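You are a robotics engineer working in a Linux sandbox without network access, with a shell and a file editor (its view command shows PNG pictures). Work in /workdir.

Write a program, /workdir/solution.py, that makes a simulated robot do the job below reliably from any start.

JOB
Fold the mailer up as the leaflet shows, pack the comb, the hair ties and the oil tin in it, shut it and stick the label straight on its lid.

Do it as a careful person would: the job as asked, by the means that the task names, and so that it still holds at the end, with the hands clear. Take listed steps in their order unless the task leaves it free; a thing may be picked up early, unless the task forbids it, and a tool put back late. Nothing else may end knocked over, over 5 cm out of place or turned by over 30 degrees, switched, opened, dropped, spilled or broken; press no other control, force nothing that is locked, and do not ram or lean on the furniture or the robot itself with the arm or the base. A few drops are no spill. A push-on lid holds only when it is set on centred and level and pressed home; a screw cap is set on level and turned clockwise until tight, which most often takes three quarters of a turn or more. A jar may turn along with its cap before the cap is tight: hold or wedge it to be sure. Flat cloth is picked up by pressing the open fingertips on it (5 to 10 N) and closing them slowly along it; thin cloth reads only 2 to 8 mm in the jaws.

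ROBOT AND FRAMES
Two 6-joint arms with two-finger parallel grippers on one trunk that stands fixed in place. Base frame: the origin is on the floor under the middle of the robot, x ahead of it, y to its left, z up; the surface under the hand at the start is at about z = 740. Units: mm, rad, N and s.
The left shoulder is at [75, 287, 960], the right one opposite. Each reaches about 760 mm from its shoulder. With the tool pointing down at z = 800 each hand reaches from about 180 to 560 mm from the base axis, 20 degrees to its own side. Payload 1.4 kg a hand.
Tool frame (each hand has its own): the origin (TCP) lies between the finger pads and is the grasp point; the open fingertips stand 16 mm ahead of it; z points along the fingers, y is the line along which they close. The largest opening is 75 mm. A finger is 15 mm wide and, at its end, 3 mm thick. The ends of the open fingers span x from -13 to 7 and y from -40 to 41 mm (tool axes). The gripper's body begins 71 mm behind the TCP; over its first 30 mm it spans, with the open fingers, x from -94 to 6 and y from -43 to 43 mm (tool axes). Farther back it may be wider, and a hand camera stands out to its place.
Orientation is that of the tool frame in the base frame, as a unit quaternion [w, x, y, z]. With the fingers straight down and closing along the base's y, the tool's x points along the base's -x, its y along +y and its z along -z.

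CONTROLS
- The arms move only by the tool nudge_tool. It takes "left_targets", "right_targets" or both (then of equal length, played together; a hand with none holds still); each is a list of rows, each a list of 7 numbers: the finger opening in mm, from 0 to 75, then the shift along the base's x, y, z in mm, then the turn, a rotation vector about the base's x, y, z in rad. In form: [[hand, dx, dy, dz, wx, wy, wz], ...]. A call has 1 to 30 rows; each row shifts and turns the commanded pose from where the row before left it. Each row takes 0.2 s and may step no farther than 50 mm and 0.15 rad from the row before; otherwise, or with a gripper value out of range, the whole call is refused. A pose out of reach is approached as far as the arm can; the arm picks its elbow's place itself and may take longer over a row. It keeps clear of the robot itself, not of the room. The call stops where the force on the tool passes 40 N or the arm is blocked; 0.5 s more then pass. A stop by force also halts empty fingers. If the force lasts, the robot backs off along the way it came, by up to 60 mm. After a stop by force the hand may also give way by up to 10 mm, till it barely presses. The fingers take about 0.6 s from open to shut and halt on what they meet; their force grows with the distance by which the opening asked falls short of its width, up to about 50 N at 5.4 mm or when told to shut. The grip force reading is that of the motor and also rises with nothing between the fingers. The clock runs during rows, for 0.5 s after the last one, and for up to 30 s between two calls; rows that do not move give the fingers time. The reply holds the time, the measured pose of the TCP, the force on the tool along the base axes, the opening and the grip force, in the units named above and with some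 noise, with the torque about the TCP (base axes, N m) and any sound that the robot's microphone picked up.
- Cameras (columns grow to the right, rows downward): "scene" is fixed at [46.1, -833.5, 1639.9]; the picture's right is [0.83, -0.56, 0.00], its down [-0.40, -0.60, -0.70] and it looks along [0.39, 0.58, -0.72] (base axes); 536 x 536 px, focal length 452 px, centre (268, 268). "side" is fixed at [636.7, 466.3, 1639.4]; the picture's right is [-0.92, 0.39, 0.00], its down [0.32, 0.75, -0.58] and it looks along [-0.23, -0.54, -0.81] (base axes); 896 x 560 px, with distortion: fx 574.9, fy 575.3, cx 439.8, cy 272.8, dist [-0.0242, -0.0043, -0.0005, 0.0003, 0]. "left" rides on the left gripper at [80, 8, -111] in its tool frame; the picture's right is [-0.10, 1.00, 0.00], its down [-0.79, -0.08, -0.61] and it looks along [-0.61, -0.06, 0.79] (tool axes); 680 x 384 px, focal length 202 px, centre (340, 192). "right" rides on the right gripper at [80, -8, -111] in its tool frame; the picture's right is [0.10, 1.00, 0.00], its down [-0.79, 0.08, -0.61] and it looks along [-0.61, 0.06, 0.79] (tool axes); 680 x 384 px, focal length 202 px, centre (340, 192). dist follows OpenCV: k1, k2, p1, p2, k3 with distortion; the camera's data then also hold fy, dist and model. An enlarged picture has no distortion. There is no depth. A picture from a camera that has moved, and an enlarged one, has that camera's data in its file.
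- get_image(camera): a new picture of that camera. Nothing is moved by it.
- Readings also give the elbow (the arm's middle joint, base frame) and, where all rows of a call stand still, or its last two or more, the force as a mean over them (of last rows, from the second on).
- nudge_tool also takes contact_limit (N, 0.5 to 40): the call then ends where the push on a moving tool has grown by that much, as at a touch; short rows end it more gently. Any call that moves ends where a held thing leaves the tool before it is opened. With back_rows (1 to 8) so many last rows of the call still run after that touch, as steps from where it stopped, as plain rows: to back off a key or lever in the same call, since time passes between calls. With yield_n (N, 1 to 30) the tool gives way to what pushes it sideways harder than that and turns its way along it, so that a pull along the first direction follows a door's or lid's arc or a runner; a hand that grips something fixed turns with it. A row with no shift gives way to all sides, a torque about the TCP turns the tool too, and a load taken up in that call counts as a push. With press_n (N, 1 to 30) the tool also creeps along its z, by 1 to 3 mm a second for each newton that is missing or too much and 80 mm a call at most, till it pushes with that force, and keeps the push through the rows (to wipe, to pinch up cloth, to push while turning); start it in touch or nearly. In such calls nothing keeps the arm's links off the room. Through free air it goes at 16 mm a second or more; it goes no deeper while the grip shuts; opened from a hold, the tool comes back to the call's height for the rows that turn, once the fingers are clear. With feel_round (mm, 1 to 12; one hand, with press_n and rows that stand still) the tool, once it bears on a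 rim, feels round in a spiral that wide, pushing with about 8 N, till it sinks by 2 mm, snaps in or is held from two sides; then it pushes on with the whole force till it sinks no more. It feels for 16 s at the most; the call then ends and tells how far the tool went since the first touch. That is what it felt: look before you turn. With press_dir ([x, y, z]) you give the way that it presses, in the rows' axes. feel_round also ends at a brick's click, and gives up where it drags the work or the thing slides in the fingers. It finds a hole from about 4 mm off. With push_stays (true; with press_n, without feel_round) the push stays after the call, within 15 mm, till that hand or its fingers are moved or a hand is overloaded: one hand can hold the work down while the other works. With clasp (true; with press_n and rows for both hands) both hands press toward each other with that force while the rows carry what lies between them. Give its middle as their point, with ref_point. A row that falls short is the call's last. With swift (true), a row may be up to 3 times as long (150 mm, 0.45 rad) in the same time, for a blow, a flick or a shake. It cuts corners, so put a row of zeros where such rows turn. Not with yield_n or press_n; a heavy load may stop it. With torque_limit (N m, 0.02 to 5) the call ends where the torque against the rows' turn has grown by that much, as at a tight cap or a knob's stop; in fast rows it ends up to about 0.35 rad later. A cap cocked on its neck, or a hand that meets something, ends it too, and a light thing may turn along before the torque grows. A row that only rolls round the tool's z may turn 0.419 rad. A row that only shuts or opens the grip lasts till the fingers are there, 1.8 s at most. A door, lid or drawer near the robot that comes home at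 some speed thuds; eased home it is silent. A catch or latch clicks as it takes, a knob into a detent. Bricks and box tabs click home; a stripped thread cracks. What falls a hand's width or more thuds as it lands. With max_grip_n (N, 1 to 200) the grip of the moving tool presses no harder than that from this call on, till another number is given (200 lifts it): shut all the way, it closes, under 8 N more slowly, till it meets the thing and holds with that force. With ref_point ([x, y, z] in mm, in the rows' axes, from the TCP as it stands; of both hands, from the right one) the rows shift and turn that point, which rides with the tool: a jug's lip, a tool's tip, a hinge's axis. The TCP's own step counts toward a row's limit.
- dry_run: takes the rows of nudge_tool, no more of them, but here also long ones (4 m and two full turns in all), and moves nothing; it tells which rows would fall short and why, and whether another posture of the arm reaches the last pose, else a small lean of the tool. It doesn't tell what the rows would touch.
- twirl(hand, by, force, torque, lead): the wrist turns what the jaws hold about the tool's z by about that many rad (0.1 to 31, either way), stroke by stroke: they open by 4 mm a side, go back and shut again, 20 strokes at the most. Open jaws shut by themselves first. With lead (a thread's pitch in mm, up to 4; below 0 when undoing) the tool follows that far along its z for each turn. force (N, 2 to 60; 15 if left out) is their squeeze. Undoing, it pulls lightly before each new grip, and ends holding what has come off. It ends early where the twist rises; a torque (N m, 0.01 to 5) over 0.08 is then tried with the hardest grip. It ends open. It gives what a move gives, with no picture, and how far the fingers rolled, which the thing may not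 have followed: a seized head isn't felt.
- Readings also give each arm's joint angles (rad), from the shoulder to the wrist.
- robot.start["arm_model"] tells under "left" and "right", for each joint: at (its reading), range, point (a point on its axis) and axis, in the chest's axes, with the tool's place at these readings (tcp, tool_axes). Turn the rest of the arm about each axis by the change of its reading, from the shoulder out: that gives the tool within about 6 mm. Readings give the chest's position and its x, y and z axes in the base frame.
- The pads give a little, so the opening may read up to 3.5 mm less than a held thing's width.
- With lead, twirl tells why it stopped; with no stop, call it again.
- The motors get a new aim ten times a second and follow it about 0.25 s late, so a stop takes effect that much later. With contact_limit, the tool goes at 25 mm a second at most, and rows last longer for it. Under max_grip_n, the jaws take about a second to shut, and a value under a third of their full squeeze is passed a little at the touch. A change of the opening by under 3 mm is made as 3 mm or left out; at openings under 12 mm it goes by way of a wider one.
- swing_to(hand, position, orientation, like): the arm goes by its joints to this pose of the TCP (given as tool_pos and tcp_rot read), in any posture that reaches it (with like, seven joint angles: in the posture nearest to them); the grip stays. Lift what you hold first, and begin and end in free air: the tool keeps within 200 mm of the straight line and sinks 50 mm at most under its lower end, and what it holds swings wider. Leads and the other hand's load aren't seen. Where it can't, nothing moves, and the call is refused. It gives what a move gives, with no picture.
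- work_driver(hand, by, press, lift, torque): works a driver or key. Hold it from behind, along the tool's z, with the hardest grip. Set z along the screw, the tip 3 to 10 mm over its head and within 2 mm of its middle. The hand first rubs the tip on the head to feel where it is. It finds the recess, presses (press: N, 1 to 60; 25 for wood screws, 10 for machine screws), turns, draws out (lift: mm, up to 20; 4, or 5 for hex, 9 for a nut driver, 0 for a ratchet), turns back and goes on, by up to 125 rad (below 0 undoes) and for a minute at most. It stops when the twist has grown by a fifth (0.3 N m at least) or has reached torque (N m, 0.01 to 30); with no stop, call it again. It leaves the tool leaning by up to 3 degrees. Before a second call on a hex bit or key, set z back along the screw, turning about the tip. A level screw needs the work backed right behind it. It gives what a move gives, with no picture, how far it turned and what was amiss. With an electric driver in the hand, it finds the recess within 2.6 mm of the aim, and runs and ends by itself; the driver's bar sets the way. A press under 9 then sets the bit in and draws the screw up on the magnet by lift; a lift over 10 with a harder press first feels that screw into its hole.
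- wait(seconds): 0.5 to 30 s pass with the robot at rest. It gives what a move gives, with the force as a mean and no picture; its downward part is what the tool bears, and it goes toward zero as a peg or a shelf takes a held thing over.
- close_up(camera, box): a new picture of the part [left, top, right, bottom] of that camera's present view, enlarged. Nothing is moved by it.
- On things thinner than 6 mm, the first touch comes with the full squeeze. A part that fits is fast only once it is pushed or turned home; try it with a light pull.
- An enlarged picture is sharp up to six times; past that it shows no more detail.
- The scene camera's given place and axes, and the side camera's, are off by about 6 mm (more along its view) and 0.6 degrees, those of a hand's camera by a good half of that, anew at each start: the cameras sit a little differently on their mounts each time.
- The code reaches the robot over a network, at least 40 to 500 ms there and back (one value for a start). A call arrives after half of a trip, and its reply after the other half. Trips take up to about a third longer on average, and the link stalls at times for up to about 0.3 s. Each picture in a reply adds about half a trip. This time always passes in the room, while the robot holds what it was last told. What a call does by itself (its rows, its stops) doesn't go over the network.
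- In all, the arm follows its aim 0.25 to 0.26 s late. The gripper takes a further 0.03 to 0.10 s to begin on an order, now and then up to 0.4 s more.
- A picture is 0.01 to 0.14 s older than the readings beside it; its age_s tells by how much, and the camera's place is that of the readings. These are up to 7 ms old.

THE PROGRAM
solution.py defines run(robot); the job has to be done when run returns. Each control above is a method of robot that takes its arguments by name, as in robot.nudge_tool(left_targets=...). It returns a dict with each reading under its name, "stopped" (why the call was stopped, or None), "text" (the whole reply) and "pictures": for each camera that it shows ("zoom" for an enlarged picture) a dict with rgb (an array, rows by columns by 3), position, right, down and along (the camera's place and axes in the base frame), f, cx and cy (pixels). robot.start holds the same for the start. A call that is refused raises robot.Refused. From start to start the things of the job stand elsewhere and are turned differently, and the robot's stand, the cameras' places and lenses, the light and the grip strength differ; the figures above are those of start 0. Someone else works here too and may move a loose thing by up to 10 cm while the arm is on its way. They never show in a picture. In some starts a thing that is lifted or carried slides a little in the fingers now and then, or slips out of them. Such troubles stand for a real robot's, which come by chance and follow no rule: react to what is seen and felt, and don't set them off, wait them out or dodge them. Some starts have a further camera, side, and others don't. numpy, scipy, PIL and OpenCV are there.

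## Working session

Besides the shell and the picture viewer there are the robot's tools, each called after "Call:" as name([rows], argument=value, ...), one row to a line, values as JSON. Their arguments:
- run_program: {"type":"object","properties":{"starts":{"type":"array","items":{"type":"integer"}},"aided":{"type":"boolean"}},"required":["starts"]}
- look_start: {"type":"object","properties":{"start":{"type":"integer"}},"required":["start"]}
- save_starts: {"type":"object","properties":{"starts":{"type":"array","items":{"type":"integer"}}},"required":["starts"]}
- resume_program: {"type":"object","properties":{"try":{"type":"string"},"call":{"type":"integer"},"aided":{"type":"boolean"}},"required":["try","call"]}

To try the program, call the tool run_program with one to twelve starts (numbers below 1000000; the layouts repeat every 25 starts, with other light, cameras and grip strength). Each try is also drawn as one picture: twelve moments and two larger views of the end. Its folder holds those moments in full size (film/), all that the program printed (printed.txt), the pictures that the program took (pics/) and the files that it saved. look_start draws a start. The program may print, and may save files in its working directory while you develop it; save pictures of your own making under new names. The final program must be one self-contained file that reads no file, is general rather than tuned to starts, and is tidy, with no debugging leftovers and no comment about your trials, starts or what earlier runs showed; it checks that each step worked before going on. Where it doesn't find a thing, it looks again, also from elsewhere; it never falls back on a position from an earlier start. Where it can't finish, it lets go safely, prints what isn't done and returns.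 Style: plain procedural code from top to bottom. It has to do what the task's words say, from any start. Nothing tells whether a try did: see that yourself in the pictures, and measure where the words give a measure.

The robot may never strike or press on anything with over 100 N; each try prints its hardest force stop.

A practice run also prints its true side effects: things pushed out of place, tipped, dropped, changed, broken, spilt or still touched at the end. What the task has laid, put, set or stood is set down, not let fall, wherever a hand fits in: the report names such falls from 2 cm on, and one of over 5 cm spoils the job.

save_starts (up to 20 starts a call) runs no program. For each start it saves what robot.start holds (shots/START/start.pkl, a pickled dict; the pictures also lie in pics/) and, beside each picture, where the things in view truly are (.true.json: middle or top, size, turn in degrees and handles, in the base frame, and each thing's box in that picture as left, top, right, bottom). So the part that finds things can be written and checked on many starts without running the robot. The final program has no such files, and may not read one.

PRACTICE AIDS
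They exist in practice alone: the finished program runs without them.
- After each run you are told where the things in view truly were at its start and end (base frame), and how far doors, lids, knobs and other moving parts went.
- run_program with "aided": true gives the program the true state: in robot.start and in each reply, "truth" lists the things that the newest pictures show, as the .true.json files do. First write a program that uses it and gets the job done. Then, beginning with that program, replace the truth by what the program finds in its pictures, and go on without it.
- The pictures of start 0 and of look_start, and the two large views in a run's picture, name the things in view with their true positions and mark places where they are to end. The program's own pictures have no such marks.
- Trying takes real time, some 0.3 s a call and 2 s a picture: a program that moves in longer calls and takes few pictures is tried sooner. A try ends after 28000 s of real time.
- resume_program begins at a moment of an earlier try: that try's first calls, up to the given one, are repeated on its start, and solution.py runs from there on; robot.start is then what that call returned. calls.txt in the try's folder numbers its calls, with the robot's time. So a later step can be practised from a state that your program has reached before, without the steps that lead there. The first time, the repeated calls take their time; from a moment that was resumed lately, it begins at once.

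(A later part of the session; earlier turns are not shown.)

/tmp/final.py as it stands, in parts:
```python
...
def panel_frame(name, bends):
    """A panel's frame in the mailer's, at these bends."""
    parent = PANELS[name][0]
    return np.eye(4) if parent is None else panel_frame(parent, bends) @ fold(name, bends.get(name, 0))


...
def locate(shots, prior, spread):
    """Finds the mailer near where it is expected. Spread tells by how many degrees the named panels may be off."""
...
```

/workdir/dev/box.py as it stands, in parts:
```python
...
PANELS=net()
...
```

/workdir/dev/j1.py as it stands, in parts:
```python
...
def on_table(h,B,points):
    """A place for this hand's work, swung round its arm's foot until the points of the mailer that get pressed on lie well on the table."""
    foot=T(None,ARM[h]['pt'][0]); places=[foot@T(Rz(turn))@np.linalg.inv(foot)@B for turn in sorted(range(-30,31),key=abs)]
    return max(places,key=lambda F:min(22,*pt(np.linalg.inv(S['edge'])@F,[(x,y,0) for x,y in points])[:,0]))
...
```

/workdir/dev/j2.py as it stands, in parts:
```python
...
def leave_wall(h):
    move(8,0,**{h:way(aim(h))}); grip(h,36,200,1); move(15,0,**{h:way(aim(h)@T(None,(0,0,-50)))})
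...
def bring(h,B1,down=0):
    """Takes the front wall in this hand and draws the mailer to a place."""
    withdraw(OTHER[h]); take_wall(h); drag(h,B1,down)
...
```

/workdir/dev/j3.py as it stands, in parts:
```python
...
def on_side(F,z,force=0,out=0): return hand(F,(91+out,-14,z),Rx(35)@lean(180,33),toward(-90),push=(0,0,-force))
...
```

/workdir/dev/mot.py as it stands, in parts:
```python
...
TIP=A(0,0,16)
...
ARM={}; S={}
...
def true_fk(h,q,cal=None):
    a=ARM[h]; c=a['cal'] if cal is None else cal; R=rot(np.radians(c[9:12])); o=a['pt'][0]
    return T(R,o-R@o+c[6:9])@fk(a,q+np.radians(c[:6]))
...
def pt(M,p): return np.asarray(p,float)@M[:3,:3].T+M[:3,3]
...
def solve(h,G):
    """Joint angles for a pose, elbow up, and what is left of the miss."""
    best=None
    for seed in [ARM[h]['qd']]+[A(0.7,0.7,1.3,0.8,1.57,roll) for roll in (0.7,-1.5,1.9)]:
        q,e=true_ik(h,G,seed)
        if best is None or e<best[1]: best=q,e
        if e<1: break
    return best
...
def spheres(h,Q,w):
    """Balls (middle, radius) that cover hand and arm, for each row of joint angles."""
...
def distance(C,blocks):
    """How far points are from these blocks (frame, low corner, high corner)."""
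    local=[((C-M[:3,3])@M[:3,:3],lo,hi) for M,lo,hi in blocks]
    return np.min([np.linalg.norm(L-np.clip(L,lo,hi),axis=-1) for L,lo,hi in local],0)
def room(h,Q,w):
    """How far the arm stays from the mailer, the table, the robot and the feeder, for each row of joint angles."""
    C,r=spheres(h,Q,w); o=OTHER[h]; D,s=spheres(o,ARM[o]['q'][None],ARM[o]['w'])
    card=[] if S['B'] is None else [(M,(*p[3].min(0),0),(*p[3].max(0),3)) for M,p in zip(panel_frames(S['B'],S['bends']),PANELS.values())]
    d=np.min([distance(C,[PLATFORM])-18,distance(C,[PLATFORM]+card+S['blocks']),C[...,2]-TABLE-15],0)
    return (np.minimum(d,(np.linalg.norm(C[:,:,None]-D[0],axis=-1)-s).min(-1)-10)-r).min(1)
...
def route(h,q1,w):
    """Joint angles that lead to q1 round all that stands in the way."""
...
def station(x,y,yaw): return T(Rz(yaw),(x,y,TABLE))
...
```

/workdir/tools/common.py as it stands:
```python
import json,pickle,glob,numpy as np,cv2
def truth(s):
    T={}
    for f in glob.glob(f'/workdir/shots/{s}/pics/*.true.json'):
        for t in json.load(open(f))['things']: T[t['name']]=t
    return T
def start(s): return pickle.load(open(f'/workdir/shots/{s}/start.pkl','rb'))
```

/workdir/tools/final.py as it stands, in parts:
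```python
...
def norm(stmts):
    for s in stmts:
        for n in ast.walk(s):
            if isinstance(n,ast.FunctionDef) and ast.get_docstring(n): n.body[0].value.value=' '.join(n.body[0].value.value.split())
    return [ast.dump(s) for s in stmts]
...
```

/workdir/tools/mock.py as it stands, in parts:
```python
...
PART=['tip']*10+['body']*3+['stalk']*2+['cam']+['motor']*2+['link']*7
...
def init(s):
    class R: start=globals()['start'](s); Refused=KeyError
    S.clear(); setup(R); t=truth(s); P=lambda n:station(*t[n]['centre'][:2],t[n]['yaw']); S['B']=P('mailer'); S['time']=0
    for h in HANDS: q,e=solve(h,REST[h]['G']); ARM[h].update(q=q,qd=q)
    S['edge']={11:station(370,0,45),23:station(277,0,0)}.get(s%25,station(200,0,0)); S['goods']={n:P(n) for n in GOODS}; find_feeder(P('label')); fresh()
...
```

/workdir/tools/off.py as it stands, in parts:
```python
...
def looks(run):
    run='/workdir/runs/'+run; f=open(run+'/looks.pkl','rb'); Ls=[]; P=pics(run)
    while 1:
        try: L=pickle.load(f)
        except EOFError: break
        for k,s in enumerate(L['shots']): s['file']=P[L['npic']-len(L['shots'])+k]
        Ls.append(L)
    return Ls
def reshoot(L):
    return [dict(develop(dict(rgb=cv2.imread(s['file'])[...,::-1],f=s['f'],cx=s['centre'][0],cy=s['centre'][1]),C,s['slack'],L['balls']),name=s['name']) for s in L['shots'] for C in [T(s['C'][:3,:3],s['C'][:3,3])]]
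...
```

```bash
cd /workdir && for f in runs/0[789]*/out.txt; do grep -H -B2 -A1 "held thing left" $f | grep -v "shut \|bent l\|home l\|^--" | grep -A1 -B2 "held thing" | grep -B1 -A2 "got \|set " | sed 's/runs.//; s/.out.txt//' | cut -c1-150; done | head -60; sed -n 76,90p runs/092_start513/calls.txt | cut -c1-120;  sed -n 576,583p runs/092_start513/calls.txt | cut -c1-160
```

```text
074_start123-138/183 FOUND oil tin [621.5 185.5] 161 mis 1.3 err [  2   0 122] pic 84
074_start123-143/194 got oil tin l [-169  262    5] e [-1 -3 -2] F [ 1  4 -1] w 51.7 o [-1  6  2] B [0 0 0] 
074_start123:145/198 STOPPED stopped in row 5 (left hand): the held thing left the tool; the commanded pose is now the 
074_start123-152/205 FOUND oil tin [590.9 221.7] 142 mis 6.8 err [  0   0 104] pic 88
085_start214-588/931 FOUND comb [550.8 451.2] 10 mis 0.7 err [   2    2 -179] pic 292
085_start214-592/941 got comb l [-137  436    6] e [ 1 -1 -1] F [ 1  3 -1] w 39.0 o [-2 -1  1] B [0 1 0] bw=89 fw=89
085_start214:594/946 STOPPED stopped in row 8 (left hand): the held thing left the tool; the commanded pose is now the 
085_start214-600/953 FOUND comb [607.5 403.4] 6 mis 3.9 err [   3   -2 -180] pic 296
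091_start500-660/1054 FOUND hair ties [350.3 456. ] 10 mis 6.1 err [4 1 0] pic 336
091_start500-664/1064 got hair ties l [-289  305    6] e [ 0  0 -1] F [ 0 -2  1] w 47.2 o [-3 -4 -1] B [2 2 0] fw=89
091_start500:666/1074 STOPPED stopped in row 30 (left hand): the held thing left the tool; the commanded pose is now the
091_start500-666/1074 TEXT ['heard: thud']
091_start516-592/1090 FOUND oil tin [434.9 459. ] 29 mis 1.6 err [ -1  -2 -42] pic 288
091_start516-597/1103 got oil tin l [-226  363    7] e [-1 -2  0] F [-1 -2  1] w 51.2 o [-3 -6 -1] B [0 2 1] bw=89 fw=89
091_start516:599/1109 STOPPED stopped in row 9 (left hand): the held thing left the tool; the commanded pose is now the 
091_start516-599/1109 TEXT ['heard: thud']
092_start513-75/105 FOUND oil tin [361.8 433.4] 16 mis 1.0 err [-2  0 77] pic 52
092_start513-78/114 got oil tin l [-273 -118    6] e [ 0  0 -1] F [2 0 0] w 51.2 o [-1  2  2] B [0 0 0] 
092_start513:80/117 STOPPED stopped in row 1 (left hand): the held thing left the tool; the commanded pose is now the 
092_start513-87/122 FOUND oil tin [362.8 432.5] 60 mis 6.8 err [  0  -3 119] pic 56
092_start513-572/954 FOUND hair ties [346.2 455.3] 10 mis 1.1 err [   3   -2 -179] pic 284
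092_start513-578/967 got hair ties l [-288  303    7] e [ 0 -1  0] F [0 1 0] w 47.0 o [-2 -5 -3] B [-1  3  0] fw=89 rwt=83
092_start513:580/977 STOPPED stopped in row 30 (left hand): the held thing left the tool; the commanded pose is now the
092_start513-586/980 LOOK51 scrilesi r8 n788 s0.83 b0.9 mv [0 4 0] err [1 1 0] top+ 90(0)/83 inner+ 90(0)/96
092_start521-75/100 FOUND oil tin [529.6 296.9] 23 mis 1.2 err [ 1  0 93] pic 52
092_start521-79/110 got oil tin l [-422   31    7] e [-2  0  0] F [ 0 -2  1] w 51.3 o [-2  3  1] B [0 0 0] 
092_start521:81/113 STOPPED stopped in row 1 (left hand): the held thing left the tool; the commanded pose is now the 
092_start521-88/120 FOUND oil tin [528.6 294.9] 91 mis 2.0 err [  0   1 158] pic 56
76 109.3 s nudge_tool
77 110.6 s nudge_tool
78 114.3 s nudge_tool
79 115.6 s nudge_tool
80 116.6 s nudge_tool
81 118.8 s nudge_tool
82 121.0 s nudge_tool
83 122.3 s nudge_tool
84 122.5 s close_up
85 122.8 s close_up
86 123.1 s close_up
87 123.4 s close_up
88 126.6 s nudge_tool
89 126.8 s close_up
90 127.2 s close_up
576 961.4 s nudge_tool
577 962.7 s nudge_tool
578 966.6 s nudge_tool
579 967.9 s nudge_tool
580 976.7 s nudge_tool
581 978.8 s nudge_tool
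582 980.2 s nudge_tool
583 980.5 s close_up
```

```bash
cd /workdir && sed -n 750,766p runs/092_start521/calls.txt; python3 tools/log.py 092_start521 'the wings' 'shutting the lid' | cut -c1-200 | tail -22; grep -h -A6 "MARK shutting" runs/09[12]*/out.txt | grep "anchor" | sed 's/.*B \[/[/' | cut -c1-100; cat > /tmp/t7.py <<'E'
import sys; sys.argv=['x']; __name__='m'
exec(open('/workdir/tools/mock.py').read())
import pickle
init(21); arm,st,tr=pickle.load(open('/workdir/runs/092_start521/mark_shutting_the_lid.pkl','rb')); r=S['r']; ARM.update(arm); S.update(st); S['time']=0
print(S['bends'])
bring('right',on_table('left',station(393,-30,-55),[(91,-14),(0,-40)])); leave_wall('right')
g=on_side(S['B'],110,0,10); q,e=solve('right',g['G']); print(np.degrees(ARM['right']['qd']),np.degrees(q)); Q=route('right',q,36); I=np.linalg.inv(S['B'])
C,r=spheres('right',Q,36); n=('wing',1); b=(S['B']@panel_frame(n,S['bends']),(*PANELS[n][3].min(0),0),(*PANELS[n][3].max(0),3)); d=distance(C,[b])-r
for q,dd,rm in zip(Q,d,room('right',Q,36)): print(pt(I@true_fk('right',q),TIP),round(dd.min()),PART[dd.argmin()],round(rm))
E
python3 /tmp/t7.py
```

```text
750 1239.5 s close_up
751 1239.7 s close_up
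752 1242.1 s nudge_tool
753 1243.7 s nudge_tool
754 1248.0 s nudge_tool
755 1249.6 s nudge_tool
756 1250.4 s nudge_tool
757 1251.7 s nudge_tool
758 1253.1 s nudge_tool
759 1258.2 s nudge_tool
760 1258.3 s close_up
761 1258.5 s close_up
762 1258.8 s close_up
763 1259.0 s close_up
764 1261.2 s nudge_tool
765 1264.0 s nudge_tool
766 1264.2 s close_up
684/1105 pinch l [-124 58 133] e [1 0 -2] F [-1 1 2] w 2.1 o [3 -6 -4] B [0 1 0] fw=90 llw=3 lwt=82 riw=99 rwt=81
686/1118 held l [-81 24 135] e [0 1 -1] F [-2 0 0] w 2.1 o [3 -6 -4] B [1 1 0] fw=90 liw=98 llw=98 lwt=82 riw=99 rwt=81
689/1123 off l [-133 -10 164] e [0 2 0] F [1 2 0] w 30.0 o [4 -6 -4] B [0 0 1] bw=90 fw=90 llw=56 lwt=82 riw=99 rwt=81
693/1123 LOOK59 scrilesi r8 n742 s0.81 b0.9 mv [0 0 0] err [1 0 0] top+ 90(0)/81 inner+ 90(0)/99 top- 90(0)/82 wing- 57(0)/56
695/1130 at l [-124 55 131] e [-1 -1 -1] F [-1 -1 0] w 60.0 o [3 -6 -4] B [-1 0 0] fw=90 llw=56 lwt=82 riw=99 rwt=81
696/1134 swept l [-53 56 132] e [0 4 1] F [-3 -4 0] w 38.4 o [4 -6 -4] B [0 1 -1] fw=90 llw=141 lwt=82 lid=-4 riw=99 rwt=81
698/1144 flat l [-47 59 130] e [-1 3 0] F [-3 -2 0] w 21.6 o [4 -6 -4] B [0 1 -1] fw=90 llw=158 lwt=82 lid=-3 riw=98 rwt=81
699/1148 off l [-145 45 126] e [-2 -2 -5] F [0 1 -1] w 58.2 o [4 -6 -4] B [0 1 -1] fw=90 llw=94 lwt=82 riw=98 rwt=81
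703/1148 LOOK60 scrilesi r8 n593 s0.78 b0.9 mv [1 1 -1] err [0 0 0] top+ 90(0)/81 inner+ 90(0)/98 top- 90(0)/82 wing- 95(1)/94
712/1163 LOOK61 scrilesi r8 n887 s0.79 b0.9 mv [0 0 0] err [1 0 0] top- 90(0)/82 inner- 90(0)/97
714/1168 wall l [-61 -62 39] e [-3 -2 -3] F [-1 0 3] w 2.4 o [0 3 4] B [0 -2 0] bw=89 fw=89 liw=97 llw=94 lwt=82
716/1174 dragged l [-60 -66 40] e [-2 -6 -2] F [-1 -2 18] w 2.4 o [0 4 4] B [3 -7 -1] bw=89 fw=90 liw=97 llw=94 lwt=82
720/1174 LOOK62 scrilesi r8 n757 s0.79 b0.9 mv [3 -7 0] err [0 0 0] wing+ 1(0) top- 90(0)/82 inner- 90(0)/97
723/1182 pinch r [125 60 135] e [0 1 -1] F [2 -1 2] w 2.1 o [-2 -6 -3] B [0 0 0] fw=90 liw=97 llw=94 lwt=82 rwt=81
725/1194 held r [79 24 137] e [-1 1 1] F [3 0 -2] w 2.1 o [-2 -6 -3] B [-1 1 1] fw=90 liw=97 lwt=82 rlw=100 rwt=81
728/1199 off r [129 -9 168] e [-3 3 4] F [-1 3 0] w 30.0 o [-1 -6 -3] B [0 1 0] bw=89 fw=90 liw=97 llw=94 lwt=82 rlw=58 rwt=81
732/1199 LOOK63 scrilesi r8 n686 s0.83 b0.9 mv [0 0 0] err [0 0 0] top+ 90(0)/81 wing+ 57(0)/58 top- 90(0)/82 inner- 90(0)/97
734/1207 at r [122 58 133] e [0 2 1] F [1 0 0] w 60.0 o [-2 -6 -3] B [0 0 0] fw=90 liw=97 llw=94 lwt=82 rlw=58 rwt=81
735/1210 swept r [53 58 133] e [0 6 2] F [3 -3 1] w 38.4 o [-1 -6 -3] B [0 0 1] fw=90 liw=97 lwt=82 lid=-5 rlw=142 rwt=81
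737/1220 flat r [46 62 133] e [0 7 2] F [2 -3 1] w 22.2 o [-1 -5 -2] B [0 0 1] fw=90 liw=97 lwt=82 lid=-4 rlw=161 rwt=81
738/1224 off r [143 49 131] e [0 2 0] F [-1 -1 -2] w 60.9 o [0 -5 -2] B [0 0 1] fw=90 liw=97 llw=94 lwt=82 rlw=96 rwt=81
742/1224 LOOK64 scrilesi r8 n550 s0.84 b0.9 mv [0 1 0] err [0 0 0] top+ 90(0)/81 wing+ 98(1)/96 top- 90(0)/82 inner- 90(0)/97
[0 0 0] bw=89 fw=89 rlw=95
[1 0 1] bw=89 fw=89 rlw=92
[0 0 0] bw=89 fw=89 rlw=95
[1 0 0] bw=89 fw=89 rlw=95
[0 0 0] bw=89 fw=89 rlw=93
[-1  1  0] bw=89 fw=89 rlw=93
[ 1  0 -1] bw=89 fw=89 rlw=94
[-1  0  0] bw=89 fw=89 rlw=95
[-1  1  0] bw=89 fw=89 rlw=96
[1 1 0] bw=89 fw=89 rlw=94
[1 1 0] bw=89 fw=89 rlw=94
[0 0 0] bw=89 fw=89 rlw=95
[0 2 1] bw=89 fw=89 rlw=94
[0 0 0] bw=89 fw=89 rlw=95
[0 0 0] bw=90 fw=90 rlw=77
[0 1 0] bw=89 fw=89 rlw=94
[ 0  0 -1] bw=89 fw=89 rlw=94
[0 0 0] bw=89 fw=89 rlw=94
{'front': np.float64(90.01566413726415), 'back': np.float64(89.80865412233373), 'lid': np.float64(-2.2231946352199277), 'flap': np.float64(0.0), ('front ear', 1): np.float64(90.0), ('back ear', 1): np.float64(89.99999093991921), ('outer', 1): np.float64(89.97705233636412), ('top', 1): np.float64(89.99693552330761), ('inner', 1): np.float64(89.99999968784373), ('wing', 1): np.float64(97.93548251917527), ('front ear', -1): np.float64(89.99998985028074), ('back ear', -1): np.float64(89.99999932860526), ('outer', -1): np.float64(89.96986740144608), ('top', -1): np.float64(90.00071985403082), ('inner', -1): np.float64(89.99999939555074), ('wing', -1): np.float64(91.23986290113038)}
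[  25.   28.  100.   52.   66. -106.] [ 10.  34.  97.  31.  43. -14.]
[ 73. -64.  90.] 25 tip 22
[ 69. -67.  91.] 27 tip 22
[ 65. -69.  93.] 28 tip 22
[ 60. -71.  95.] 27 tip 23
[ 55. -73.  97.] 25 tip 25
[ 50. -75. 100.] 23 tip 23
[ 44. -77. 103.] 22 tip 22
[ 36. -63. 104.] 14 tip 14
[ 29. -49. 107.] 10 tip 10
[ 21. -36. 111.] 8 tip 8
[ 13. -23. 116.] 2 tip 2
[  6. -11. 122.] -4 tip -4
[ 25. -10. 119.] -5 tip -5
[ 44. -10. 117.] -10 tip -10
[ 63. -11. 114.] 4 tip -4
[ 82. -12. 112.] 4 tip -27
[101. -14. 110.] 15 tip -34
```

```bash
cd /workdir && cp -r dev old/dev_092 && grep -h "shut [0-9]* [0-9]* l\|bent l\|home l" runs/08[78]*/out.txt runs/09[12]*/out.txt | python3 -c "
import sys,re,collections,numpy as np
d=collections.defaultdict(list)
for l in sys.stdin:
    m=re.search(r' (bent|home|shut \d+)(?: \d+)? l \[.*?\] e \[(.*?)\]',l); d[m[1]].append(int(np.linalg.norm([float(x) for x in m[2].split()])))
for k,v in d.items(): print(k,sorted(v))
"; sed -n 60,151p dev/vis.py | grep -n "def search_bend" -A22; sed -n 60,151p dev/vis.py | grep -n "def locate" -A18
```

```text
bent [9, 15, 16, 17, 17, 17, 17, 18, 18, 18, 18, 18, 18, 18, 19, 19, 19, 19, 20, 20, 20, 21, 21, 21, 21, 21, 21, 21, 23]
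shut 52 [9, 23, 23, 23, 23, 23, 24, 24, 24, 24, 24, 24, 25, 25, 25, 25, 25, 25, 25, 25, 25, 25, 25, 25, 26, 26, 26, 27, 43]
shut 63 [11, 24, 24, 25, 25, 25, 25, 25, 26, 26, 26, 26, 26, 26, 26, 26, 27, 27, 27, 27, 27, 27, 27, 27, 27, 28, 28, 31, 63]
shut 72 [13, 25, 25, 26, 26, 26, 26, 26, 26, 26, 26, 26, 27, 27, 27, 27, 27, 27, 27, 27, 27, 28, 28, 28, 29, 29, 29, 30, 78]
shut 76 [9, 9, 10, 10, 11, 11, 11, 12, 12, 13, 13, 13, 13, 14, 16, 16, 19, 19, 19, 20, 20, 22, 23, 23, 24, 24, 27, 29, 57]
shut 82 [6, 6, 7, 7, 8, 8, 8, 8, 9, 10, 10, 11, 11, 11, 14, 21, 22, 22, 23, 23, 25, 26, 27, 28, 29, 29, 32, 35, 59]
home [6, 7, 7, 7, 7, 7, 8, 8, 8, 9, 9, 9, 9, 9, 10, 10, 10, 10, 10, 10, 10, 11, 11, 11, 11, 12, 12, 14, 60]
39:def search_bend(shots,B,bends,name,spread):
40-    step={'back':1.2,'lid':1.8}.get(name,4); turns=np.arange(-int(2.5*spread/step),int(2.5*spread/step)+1)*step; now=bends.get(name,0)
41-    return now+max(turns,key=lambda turn:agreement(shots,B,{**bends,name:now+turn},name)-3*(turn/spread)**2)
42-def refine(shots,B,bends,spread,prior,reaches=(8,5,3,3)):
43-    """Fits the mailer's place, its bends and the cameras to the edges. Prior holds what was expected of place and bends."""
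44-    names=list(spread); count=3+len(names); moved=A([[hangs_on(n,m) for m in names] for n in NAMES]).reshape(len(NAMES),-1)
45-    sigma=np.r_[spread_of(prior),list(spread.values()),np.ravel([[*np.repeat(shot['slack'],3),0.4] for shot in shots])]
46-    x=np.zeros(len(sigma)); x[3:count]=[bends.get(n,0)-prior['bends'].get(n,0) for n in names]; shots=[dict(shot) for shot in shots]; bends=dict(bends)
47-    x[:3]=*(B[:2,3]-prior['B'][:2,3]),heading(prior['B'][:3,:3].T@B[:3,0]); degree=np.pi/180
48-    for reach in reaches:
49-        frames=panel_frames(B,bends); rows=[np.zeros((0,len(x)))]; offs=[[]]; panels=[[]]; shown=0
50-        creases=[(pt(frames[NAMES.index(n)],(*PANELS[n][1],1.5)),frames[NAMES.index(n)][:3,:2]@(A(PANELS[n][2])[::-1]*(1,-1))) for n in names]
51-        for i,shot in enumerate(shots):
52-            P,panel,uv,normal=contour(shot,frames)
53-            if not len(P): continue
54-            off,found=find_edges(shot,uv,normal,reach); shown+=(found|(sample(shot['clear'],uv[None])[0]>0.5)).sum()
55-            P,panel,uv,normal,off=P[found],panel[found],uv[found],normal[found],off[found]; C=shot['C']
56-            g=np.c_[normal*shot['f'],-(normal*(uv-shot['centre'])).sum(1)]@C[:3,:3].T/project(shot,P)[1][:,None]
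57-            D=np.zeros((len(P),len(x))); D[:,:2]=g[:,:2]; D[:,2]=np.cross(P-B[:3,3],g)[:,2]*degree
58-            for k,(o,axis) in enumerate(creases): D[:,3+k]=np.cross(P-o,g)@axis*degree*moved[panel,k]
59-            D[:,count+7*i:count+7*i+7]=np.c_[-g,np.cross(g,P-C[:3,3])*degree,np.ones(len(P))]
60-            rows.append(D); offs.append(off-x[count+7*i+6]); panels.append(panel)
61-        D,off=np.vstack(rows),np.concatenate(offs); dx=np.zeros(len(x))
86:def locate(shots,prior,spread):
87-    """Finds the mailer near where it is expected. Spread tells by how many degrees the named panels may be off."""
88-    B=search_place(shots,prior['B'],prior['bends'],max(2*prior['reach'],12),max(prior['reach']*0.6,4)); bends=dict(prior['bends'])
89-    spread={**{n:3. if abs(bends.get(n,0))>2 else 1. for n in NAMES[1:]},**spread}
90-    for name in NAMES[1:]:
91-        if spread[name]>3 or name=='back' and bends.get(name,0)>20: bends[name]=search_bend(shots,B,bends,name,spread[name])
92-    return refine(shots,B,bends,spread,prior)
```

```bash
cd /workdir && (time python3 tools/mock.py 'clear_table,raise_front,raise_back,fold_sides,pack,fold_wings,shut,stick_label' 0 2 5 7 9 11 13 16 21 23 24) 2>&1 | grep -v "pinch label" | cut -c1-170; python3 tools/log.py 092_start523 'the back wall' 'the right side' | cut -c1-170
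```

```text
layout 0
layout 2
layout 5
layout 7
layout 9
  anchor:anchor          r  j(16, 'r', 4) plat 99 arm 121 link (21, 'r', 'cam', 'front') block (-26, 'r', 'tip', 'leaflet')
  overbend_back:done     l  j(17, 'r', 4) plat 87 arm 77 link (-32, 'l', 'body', 'lid') block (-26, 'r', 'tip', 'leaflet')
  take_wall:wall         l  j(13, 'r', 4) plat 27 arm 173 link (52, 'r', 'body', 'wing+') block (-23, 'r', 'tip', 'leaflet')
  curl_side:under        r  j(32, 'r', 3) plat 66 arm 264 link (29, 'r', 'cam', 'table') block (4, 'r', 'body', 'feeder')
  pin:anchor             r  j(15, 'r', 6) plat 142 arm 335 link (19, 'r', 'motor', 'wing+') block (-19, 'r', 'motor', 'leaflet')
  tuck_in:home           l  j(43, 'r', 5) plat 66 arm 77 link (44, 'l', 'cam', 'outer-') block (-31, 'r', 'motor', 'leaflet')
layout 11
layout 13
layout 16
  pin:anchor             r  j(15, 'r', 6) plat 157 arm 335 link (19, 'r', 'motor', 'wing+') block (-13, 'r', 'motor', 'leaflet')
  tuck_in:home           l  j(43, 'r', 5) plat 66 arm 77 link (44, 'l', 'cam', 'outer-') block (-25, 'r', 'motor', 'leaflet')
layout 21
  crease:pinch           r  j(20, 'r', 4) plat 154 arm 140 link (55, 'r', 'body', 'wing+') block (-8, 'r', 'motor', 'leaflet')
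  flatten_wing:at        r  j(26, 'r', 5) plat 70 arm 103 link (76, 'r', 'body', 'wing+') block (-4, 'r', 'motor', 'leaflet')
  flatten_wing:off       r  j(27, 'r', 5) plat 207 arm 73 link (25, 'r', 'body', 'flap') block (9, 'r', 'motor', 'leaflet')
  pin:anchor             r  j(15, 'r', 6) plat 157 arm 309 link (11, 'r', 'body', 'wing+') block (-34, 'r', 'motor', 'leaflet')
  tuck_in:home           l  j(43, 'r', 5) plat 66 arm 77 link (44, 'l', 'cam', 'outer-') block (-34, 'r', 'motor', 'leaflet')
layout 23
layout 24

real	3m22.847s
user	3m22.944s
sys	0m0.044s
== 092_start523
278/385 MARK the back wall cpu 16 21:56:20
286/400 wall r [56 -61 41] e [-2 0 -1] F [1 0 3] w 2.5 o [-3 -1 0] B [0 1 0] fw=88 lfe=-14 rfe=-14
288/403 dragged r [58 -60 41] e [0 0 -1] F [1 -1 2] w 2.5 o [-3 -1 0] B [3 2 0] fw=88 lfe=-14 rfe=-14
293/405 tipped r [66 -61 53] e [3 0 -2] F [0 0 -2] w 2.5 o [-4 -1 -1] B [4 0 0] fw=88 lfe=-14 rfe=-14 row=3
295/412 round l [-119 193 43] e [0 0 2] F [-1 1 1] w 39.5 o [3 0 -1] B [3 -1 0] fw=88 rfe=-14 row=4
297/416 down l [-118 189 32] e [-1 -1 0] F [0 1 1] w 2.5 o [2 -1 0] B [3 -1 0] fw=90 llw=22 lid=3 rfe=-14
305/423 LOOK21 scrilesi r8 n660 s0.80 b0.9 mv [3 -2 0] err [-1 0 1] 
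307/428 STOPPED stopped in row 9 (right hand): the arm was blocked; the commanded pose is now the measured
308/430 STOPPED stopped in row 4 (right hand): the arm was blocked; the commanded pose is now the measured
309/432 STOPPED stopped in row 4 (right hand): the arm was blocked; the commanded pose is now the measured
309/432 anchor r [-60 22 4] e [0 0 0] F [1 -1 5] w 0.0 o [0 0 0] B [0 1 -1] bw=5 fw=88 lfe=-14 llw=22 lid=3
315/446 raised l [-121 54 135] e [-1 -1 0] F [-3 4 1] w 2.7 o [2 0 0] B [4 0 -2] bw=90 fw=88 lfe=-14 lid=3
318/452 let go l [-179 140 109] e [1 2 -1] F [2 -2 1] w 29.6 o [2 1 0] B [4 1 0] bw=45 fw=88 lfe=-14 llw=6
324/455 LOOK23 scrilesi r8 n710 s0.88 b0.9 mv [4 0 0] err [0 0 0] back 45(0)/45
325/460 RESYNC 10.6
333/467 anchor r [198 -11 -6] e [-1 -3 -9] F [1 4 26] w 58.4 o [0 2 -1] B [0 0 0] llw=6 rfe=-14
339/476 under l [-50 104 31] e [0 0 -1] F [-1 -3 1] w 0.0 o [-1 -3 -10] B [0 0 0] bw=48 llw=9 rfe=-14
340/479 slid l [19 89 50] e [-1 -1 0] F [-3 -2 1] w 0.0 o [-1 -3 -10] B [0 0 0] bw=61 llw=9 rfe=-14
341/484 pushed l [15 20 40] e [-5 1 -2] F [0 5 4] w 0.0 o [-2 -3 -10] B [0 0 0] bw=137 fw=88 lbe=-2 rbe=-2 rfe=-14
342/486 press l [14 18 34] e [-6 2 -5] F [2 3 12] w 0.0 o [-2 -3 -10] B [0 0 0] bw=142 fw=88 lbe=-9 rbe=-9 rfe=-14
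348/493 press 17 l [13 15 29] e [-7 -1 -10] F [3 1 12] w 0.0 o [-2 -3 -10] B [0 0 0] bw=147 fw=88 lbe=-26 rbe=-26 rfe=-14
350/507 held l [14 15 32] e [-6 2 -3] F [-1 1 5] w 0.0 o [-2 -3 -10] B [0 0 0] bw=146 fw=88 lbe=-25 rbe=-25 rfe=-14
355/517 done l [-148 140 183] e [2 0 3] F [0 0 -1] w 0.0 o [2 3 -1] B [0 0 0] lbe=-11 llw=9 rbe=-11 rfe=-14
359/517 LOOK26 scrilesi r8 n937 s0.88 b0.9 mv [1 -1 0] err [0 -1 0] back 86(0)
363/517 LOOK27 scrilesi r8 n933 s0.87 b0.9 mv [0 0 0] err [0 -1 0] frontE+ -14(0)/-14 backE+ -11(0)/-11 frontE- -13(1) backE- -10(0)/-11
```

```bash
cd /workdir && cat > /tmp/t8.py <<'E'
exec(open('/workdir/tools/off.py').read())
import os
for run in sorted(glob.glob('/workdir/runs/09[12]_*')):
    if not os.path.exists(run+'/mark_shutting_the_lid.pkl'): continue
    arm,st,tr=pickle.load(open(run+'/mark_shutting_the_lid.pkl','rb')); ARM.update(arm); S.update(st)
    for L in looks(os.path.basename(run)):
        if 'lid' not in L['spread']: continue
        sh=reshoot(L); o=[]
        for g,sp in ((78,16),(62,28)):
            fit=locate(sh,dict(B=L['B0'],bends={**L['bends0'],'lid':g},reach=L['wide']),{**dict.fromkeys(S['fast'],0.2),'lid':sp}); o.append('%.0f(%.1f) s%.2f'%(fit['bends']['lid'],fit['doubt']['lid'],fit['share']))
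        print(run[-12:],L['wide'],L['tb'].get('lid'),o)
E
python3 /tmp/t8.py
```

```text
091_start501 8 91.2 ['89(0.3) s0.85', '89(0.3) s0.85']
091_start503 8 91.1 ['90(0.1) s0.87', '90(0.1) s0.87']
091_start504 8 91.1 ['89(0.2) s0.86', '89(0.2) s0.86']
091_start505 8 91.2 ['90(0.1) s0.82', '90(0.1) s0.82']
091_start506 8 91.1 ['90(0.2) s0.81', '90(0.2) s0.81']
091_start516 8 None ['89(0.2) s0.91', '85(0.2) s0.84']
092_start500 8 None ['89(0.3) s0.88', '89(0.3) s0.88']
092_start507 8 91.1 ['90(0.1) s0.89', '90(0.1) s0.89']
092_start508 8 91.0 ['89(0.3) s0.88', '89(0.2) s0.88']
092_start509 8 91.2 ['83(0.3) s0.82', '89(0.2) s0.89']
092_start510 8 91.0 ['90(0.1) s0.87', '90(0.1) s0.87']
092_start511 8 91.1 ['90(0.3) s0.89', '90(0.3) s0.89']
092_start512 8 91.1 ['90(0.2) s0.85', '90(0.2) s0.85']
092_start513 8 80.4 ['81(0.2) s0.83', '81(0.2) s0.83']
092_start513 8 80.7 ['81(0.2) s0.83', '81(0.2) s0.83']
092_start513 8 80.6 ['81(0.2) s0.84', '81(0.2) s0.84']
092_start513 30 80.6 ['81(0.2) s0.82', '81(0.2) s0.82']
092_start521 8 10.7 ['78(0.8) s0.08', '63(0.5) s0.06']
092_start521 55 10.7 ['84(0.4) s0.57', '12(0.3) s0.83']
092_start523 8 91.1 ['90(0.1) s0.87', '90(0.1) s0.87']
092_start536 8 91.1 ['80(0.3) s0.80', '79(0.3) s0.79']
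092_start536 8 91.2 ['90(0.3) s0.88', '90(0.3) s0.88']
092_start586 8 91.1 ['84(0.3) s0.78', '84(0.3) s0.79']
```

```bash
cd /workdir && sed -i 's/((78,16),(62,28))/((90,36),(90,8))/' /tmp/t8.py && python3 /tmp/t8.py
```

```text
091_start501 8 91.2 ['89(0.2) s0.85', '89(0.3) s0.85']
091_start503 8 91.1 ['90(0.1) s0.87', '90(0.1) s0.87']
091_start504 8 91.1 ['89(0.2) s0.86', '89(0.2) s0.86']
091_start505 8 91.2 ['90(0.1) s0.82', '90(0.1) s0.82']
091_start506 8 91.1 ['90(0.2) s0.81', '90(0.2) s0.81']
091_start516 8 None ['83(0.2) s0.80', '83(0.2) s0.80']
092_start500 8 None ['89(0.3) s0.88', '89(0.3) s0.88']
092_start507 8 91.1 ['90(0.1) s0.89', '90(0.1) s0.89']
092_start508 8 91.0 ['89(0.3) s0.88', '89(0.2) s0.88']
092_start509 8 91.2 ['89(0.2) s0.89', '89(0.2) s0.89']
092_start510 8 91.0 ['90(0.1) s0.87', '90(0.1) s0.87']
092_start511 8 91.1 ['90(0.3) s0.90', '90(0.3) s0.90']
092_start512 8 91.1 ['90(0.2) s0.85', '90(0.2) s0.85']
092_start513 8 80.4 ['81(0.2) s0.83', '81(0.2) s0.83']
092_start513 8 80.7 ['81(0.2) s0.83', '81(0.2) s0.83']
092_start513 8 80.6 ['81(0.2) s0.84', '81(0.2) s0.84']
092_start513 30 80.6 ['81(0.2) s0.82', '81(0.2) s0.82']
092_start521 8 10.7 ['78(0.7) s0.09', '91(0.5) s0.08']
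092_start521 55 10.7 ['12(0.3) s0.83', '90(0.3) s0.59']
092_start523 8 91.1 ['90(0.1) s0.87', '90(0.1) s0.87']
092_start536 8 91.1 ['80(0.3) s0.81', '81(0.3) s0.81']
092_start536 8 91.2 ['90(0.3) s0.90', '90(0.3) s0.90']
092_start586 8 91.1 ['84(0.3) s0.78', '84(0.3) s0.78']
```

```bash
cd /workdir && sed -i 's/((90,36),(90,8))/((90,36),(90,2.9))/' /tmp/t8.py && python3 /tmp/t8.py | grep "516\|536\|586\|513\|521\|509"; grep -h "lid [0-9]*(" runs/092_start{536,586,509}/out.txt | grep LOOK | cut -c1-130 | tail -12;  sed -n 60,151p dev/vis.py | sed -n 14,38p
```

```text
091_start516 8 None ['83(0.2) s0.80', '90(0.2) s0.91']
092_start509 8 91.2 ['89(0.2) s0.89', '89(0.2) s0.89']
092_start513 8 80.4 ['81(0.2) s0.83', '89(0.5) s0.75']
092_start513 8 80.7 ['81(0.2) s0.83', '90(0.5) s0.77']
092_start513 8 80.6 ['81(0.2) s0.84', '90(0.5) s0.77']
092_start513 30 80.6 ['81(0.2) s0.82', '89(0.6) s0.72']
092_start521 8 10.7 ['78(0.7) s0.09', '90(2.9) s0.08']
092_start521 55 10.7 ['12(0.3) s0.83', '90(0.3) s0.59']
092_start536 8 91.1 ['80(0.3) s0.81', '89(0.3) s0.88']
092_start536 8 91.2 ['90(0.3) s0.90', '90(0.3) s0.90']
092_start586 8 91.1 ['84(0.3) s0.78', '90(0.3) s0.83']
752/1328 LOOK63 scrilesi r8 n1026 s0.81 b1.0 mv [-4 -5  0] err [-1  0  0] lid 81(0)/91
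762/1350 LOOK64 scrilesi r8 n1204 s0.88 b1.0 mv [0 0 0] err [-1  0  0] lid 90(0)/91
741/1312 LOOK60 scrilesi r8 n917 s0.82 b1.0 mv [-4 -7  0] err [-1  0  0] lid 90(0)/91
869/1330 LOOK76 scrilesi r8 n1024 s0.88 b0.9 mv [-4 -2  0] err [-1  0  0] lid 90(0)/91
    k=(drop/(1+(s[8:-8]/reach)**2)).argmax(1); i=np.arange(len(k))[:,None]; j=k[:,None]+np.arange(3,13)
    fall=np.maximum(pink[i,j]-pink[i,j+1],0)**2; sharp=fall.sum(1)>(0.014*sample(shot['rgb'],uv[None])[0,:,0])**2
    return (fall*(s[j]+0.25)).sum(1)/(fall.sum(1)+1e-9),(drop.max(1)>0)&sharp
def nudged(B,x,y,yaw): return T(Rz(yaw)@B[:3,:3],B[:3,3]+(x,y,0))
def search_place(shots,B,bends,reach,turn):
    """The best place for the mailer on a grid so many mm and degrees round B."""
    step=max(4,reach/9); frames=panel_frames(B,bends); seen=[contour(shot,frames) for shot in shots]; best=-np.inf,B
    xy=np.mgrid[-reach:reach+1:step,-reach:reach+1:step].reshape(2,-1).T; shift=np.c_[xy,0*xy[:,0]]
    for yaw in np.linspace(-turn,turn,2*int(turn*2/step)+3):
        score=-4*(np.linalg.norm(xy,axis=1)/reach)**2-4*(yaw/turn)**2
        for shot,(P,_,_,normal) in zip(shots,seen):
            if len(P)<4: continue
            uv,depth=project(shot,((P[::2]-B[:3,3])@Rz(yaw).T+B[:3,3])+shift[:,None])
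            score=score+edge_match(shot,uv,normal[::2],(0.8*step*shot['f']/np.maximum(depth,30))[...,None]).sum(1)
        if score.max()>best[0]: best=score.max(),nudged(B,*xy[score.argmax()],yaw)
    return best[1]
def agreement(shots,B,bends,name):
    """Edge points of this panel and those beyond it that the pictures bear out, less those that they gainsay."""
    frames=panel_frames(B,bends); moved=A([hangs_on(n,name) for n in NAMES])[RIM_PANEL]>0; score=0
    for shot in shots:
        _,_,uv,normal=contour(shot,frames,moved)
        if not len(uv): continue
        off,found=find_edges(shot,uv,normal,5)
        score+=(found/(1+(off/4)**2)).sum()-0.35*(~found*sample(shot['clear'],uv[None])[0]).sum()
    return score
```

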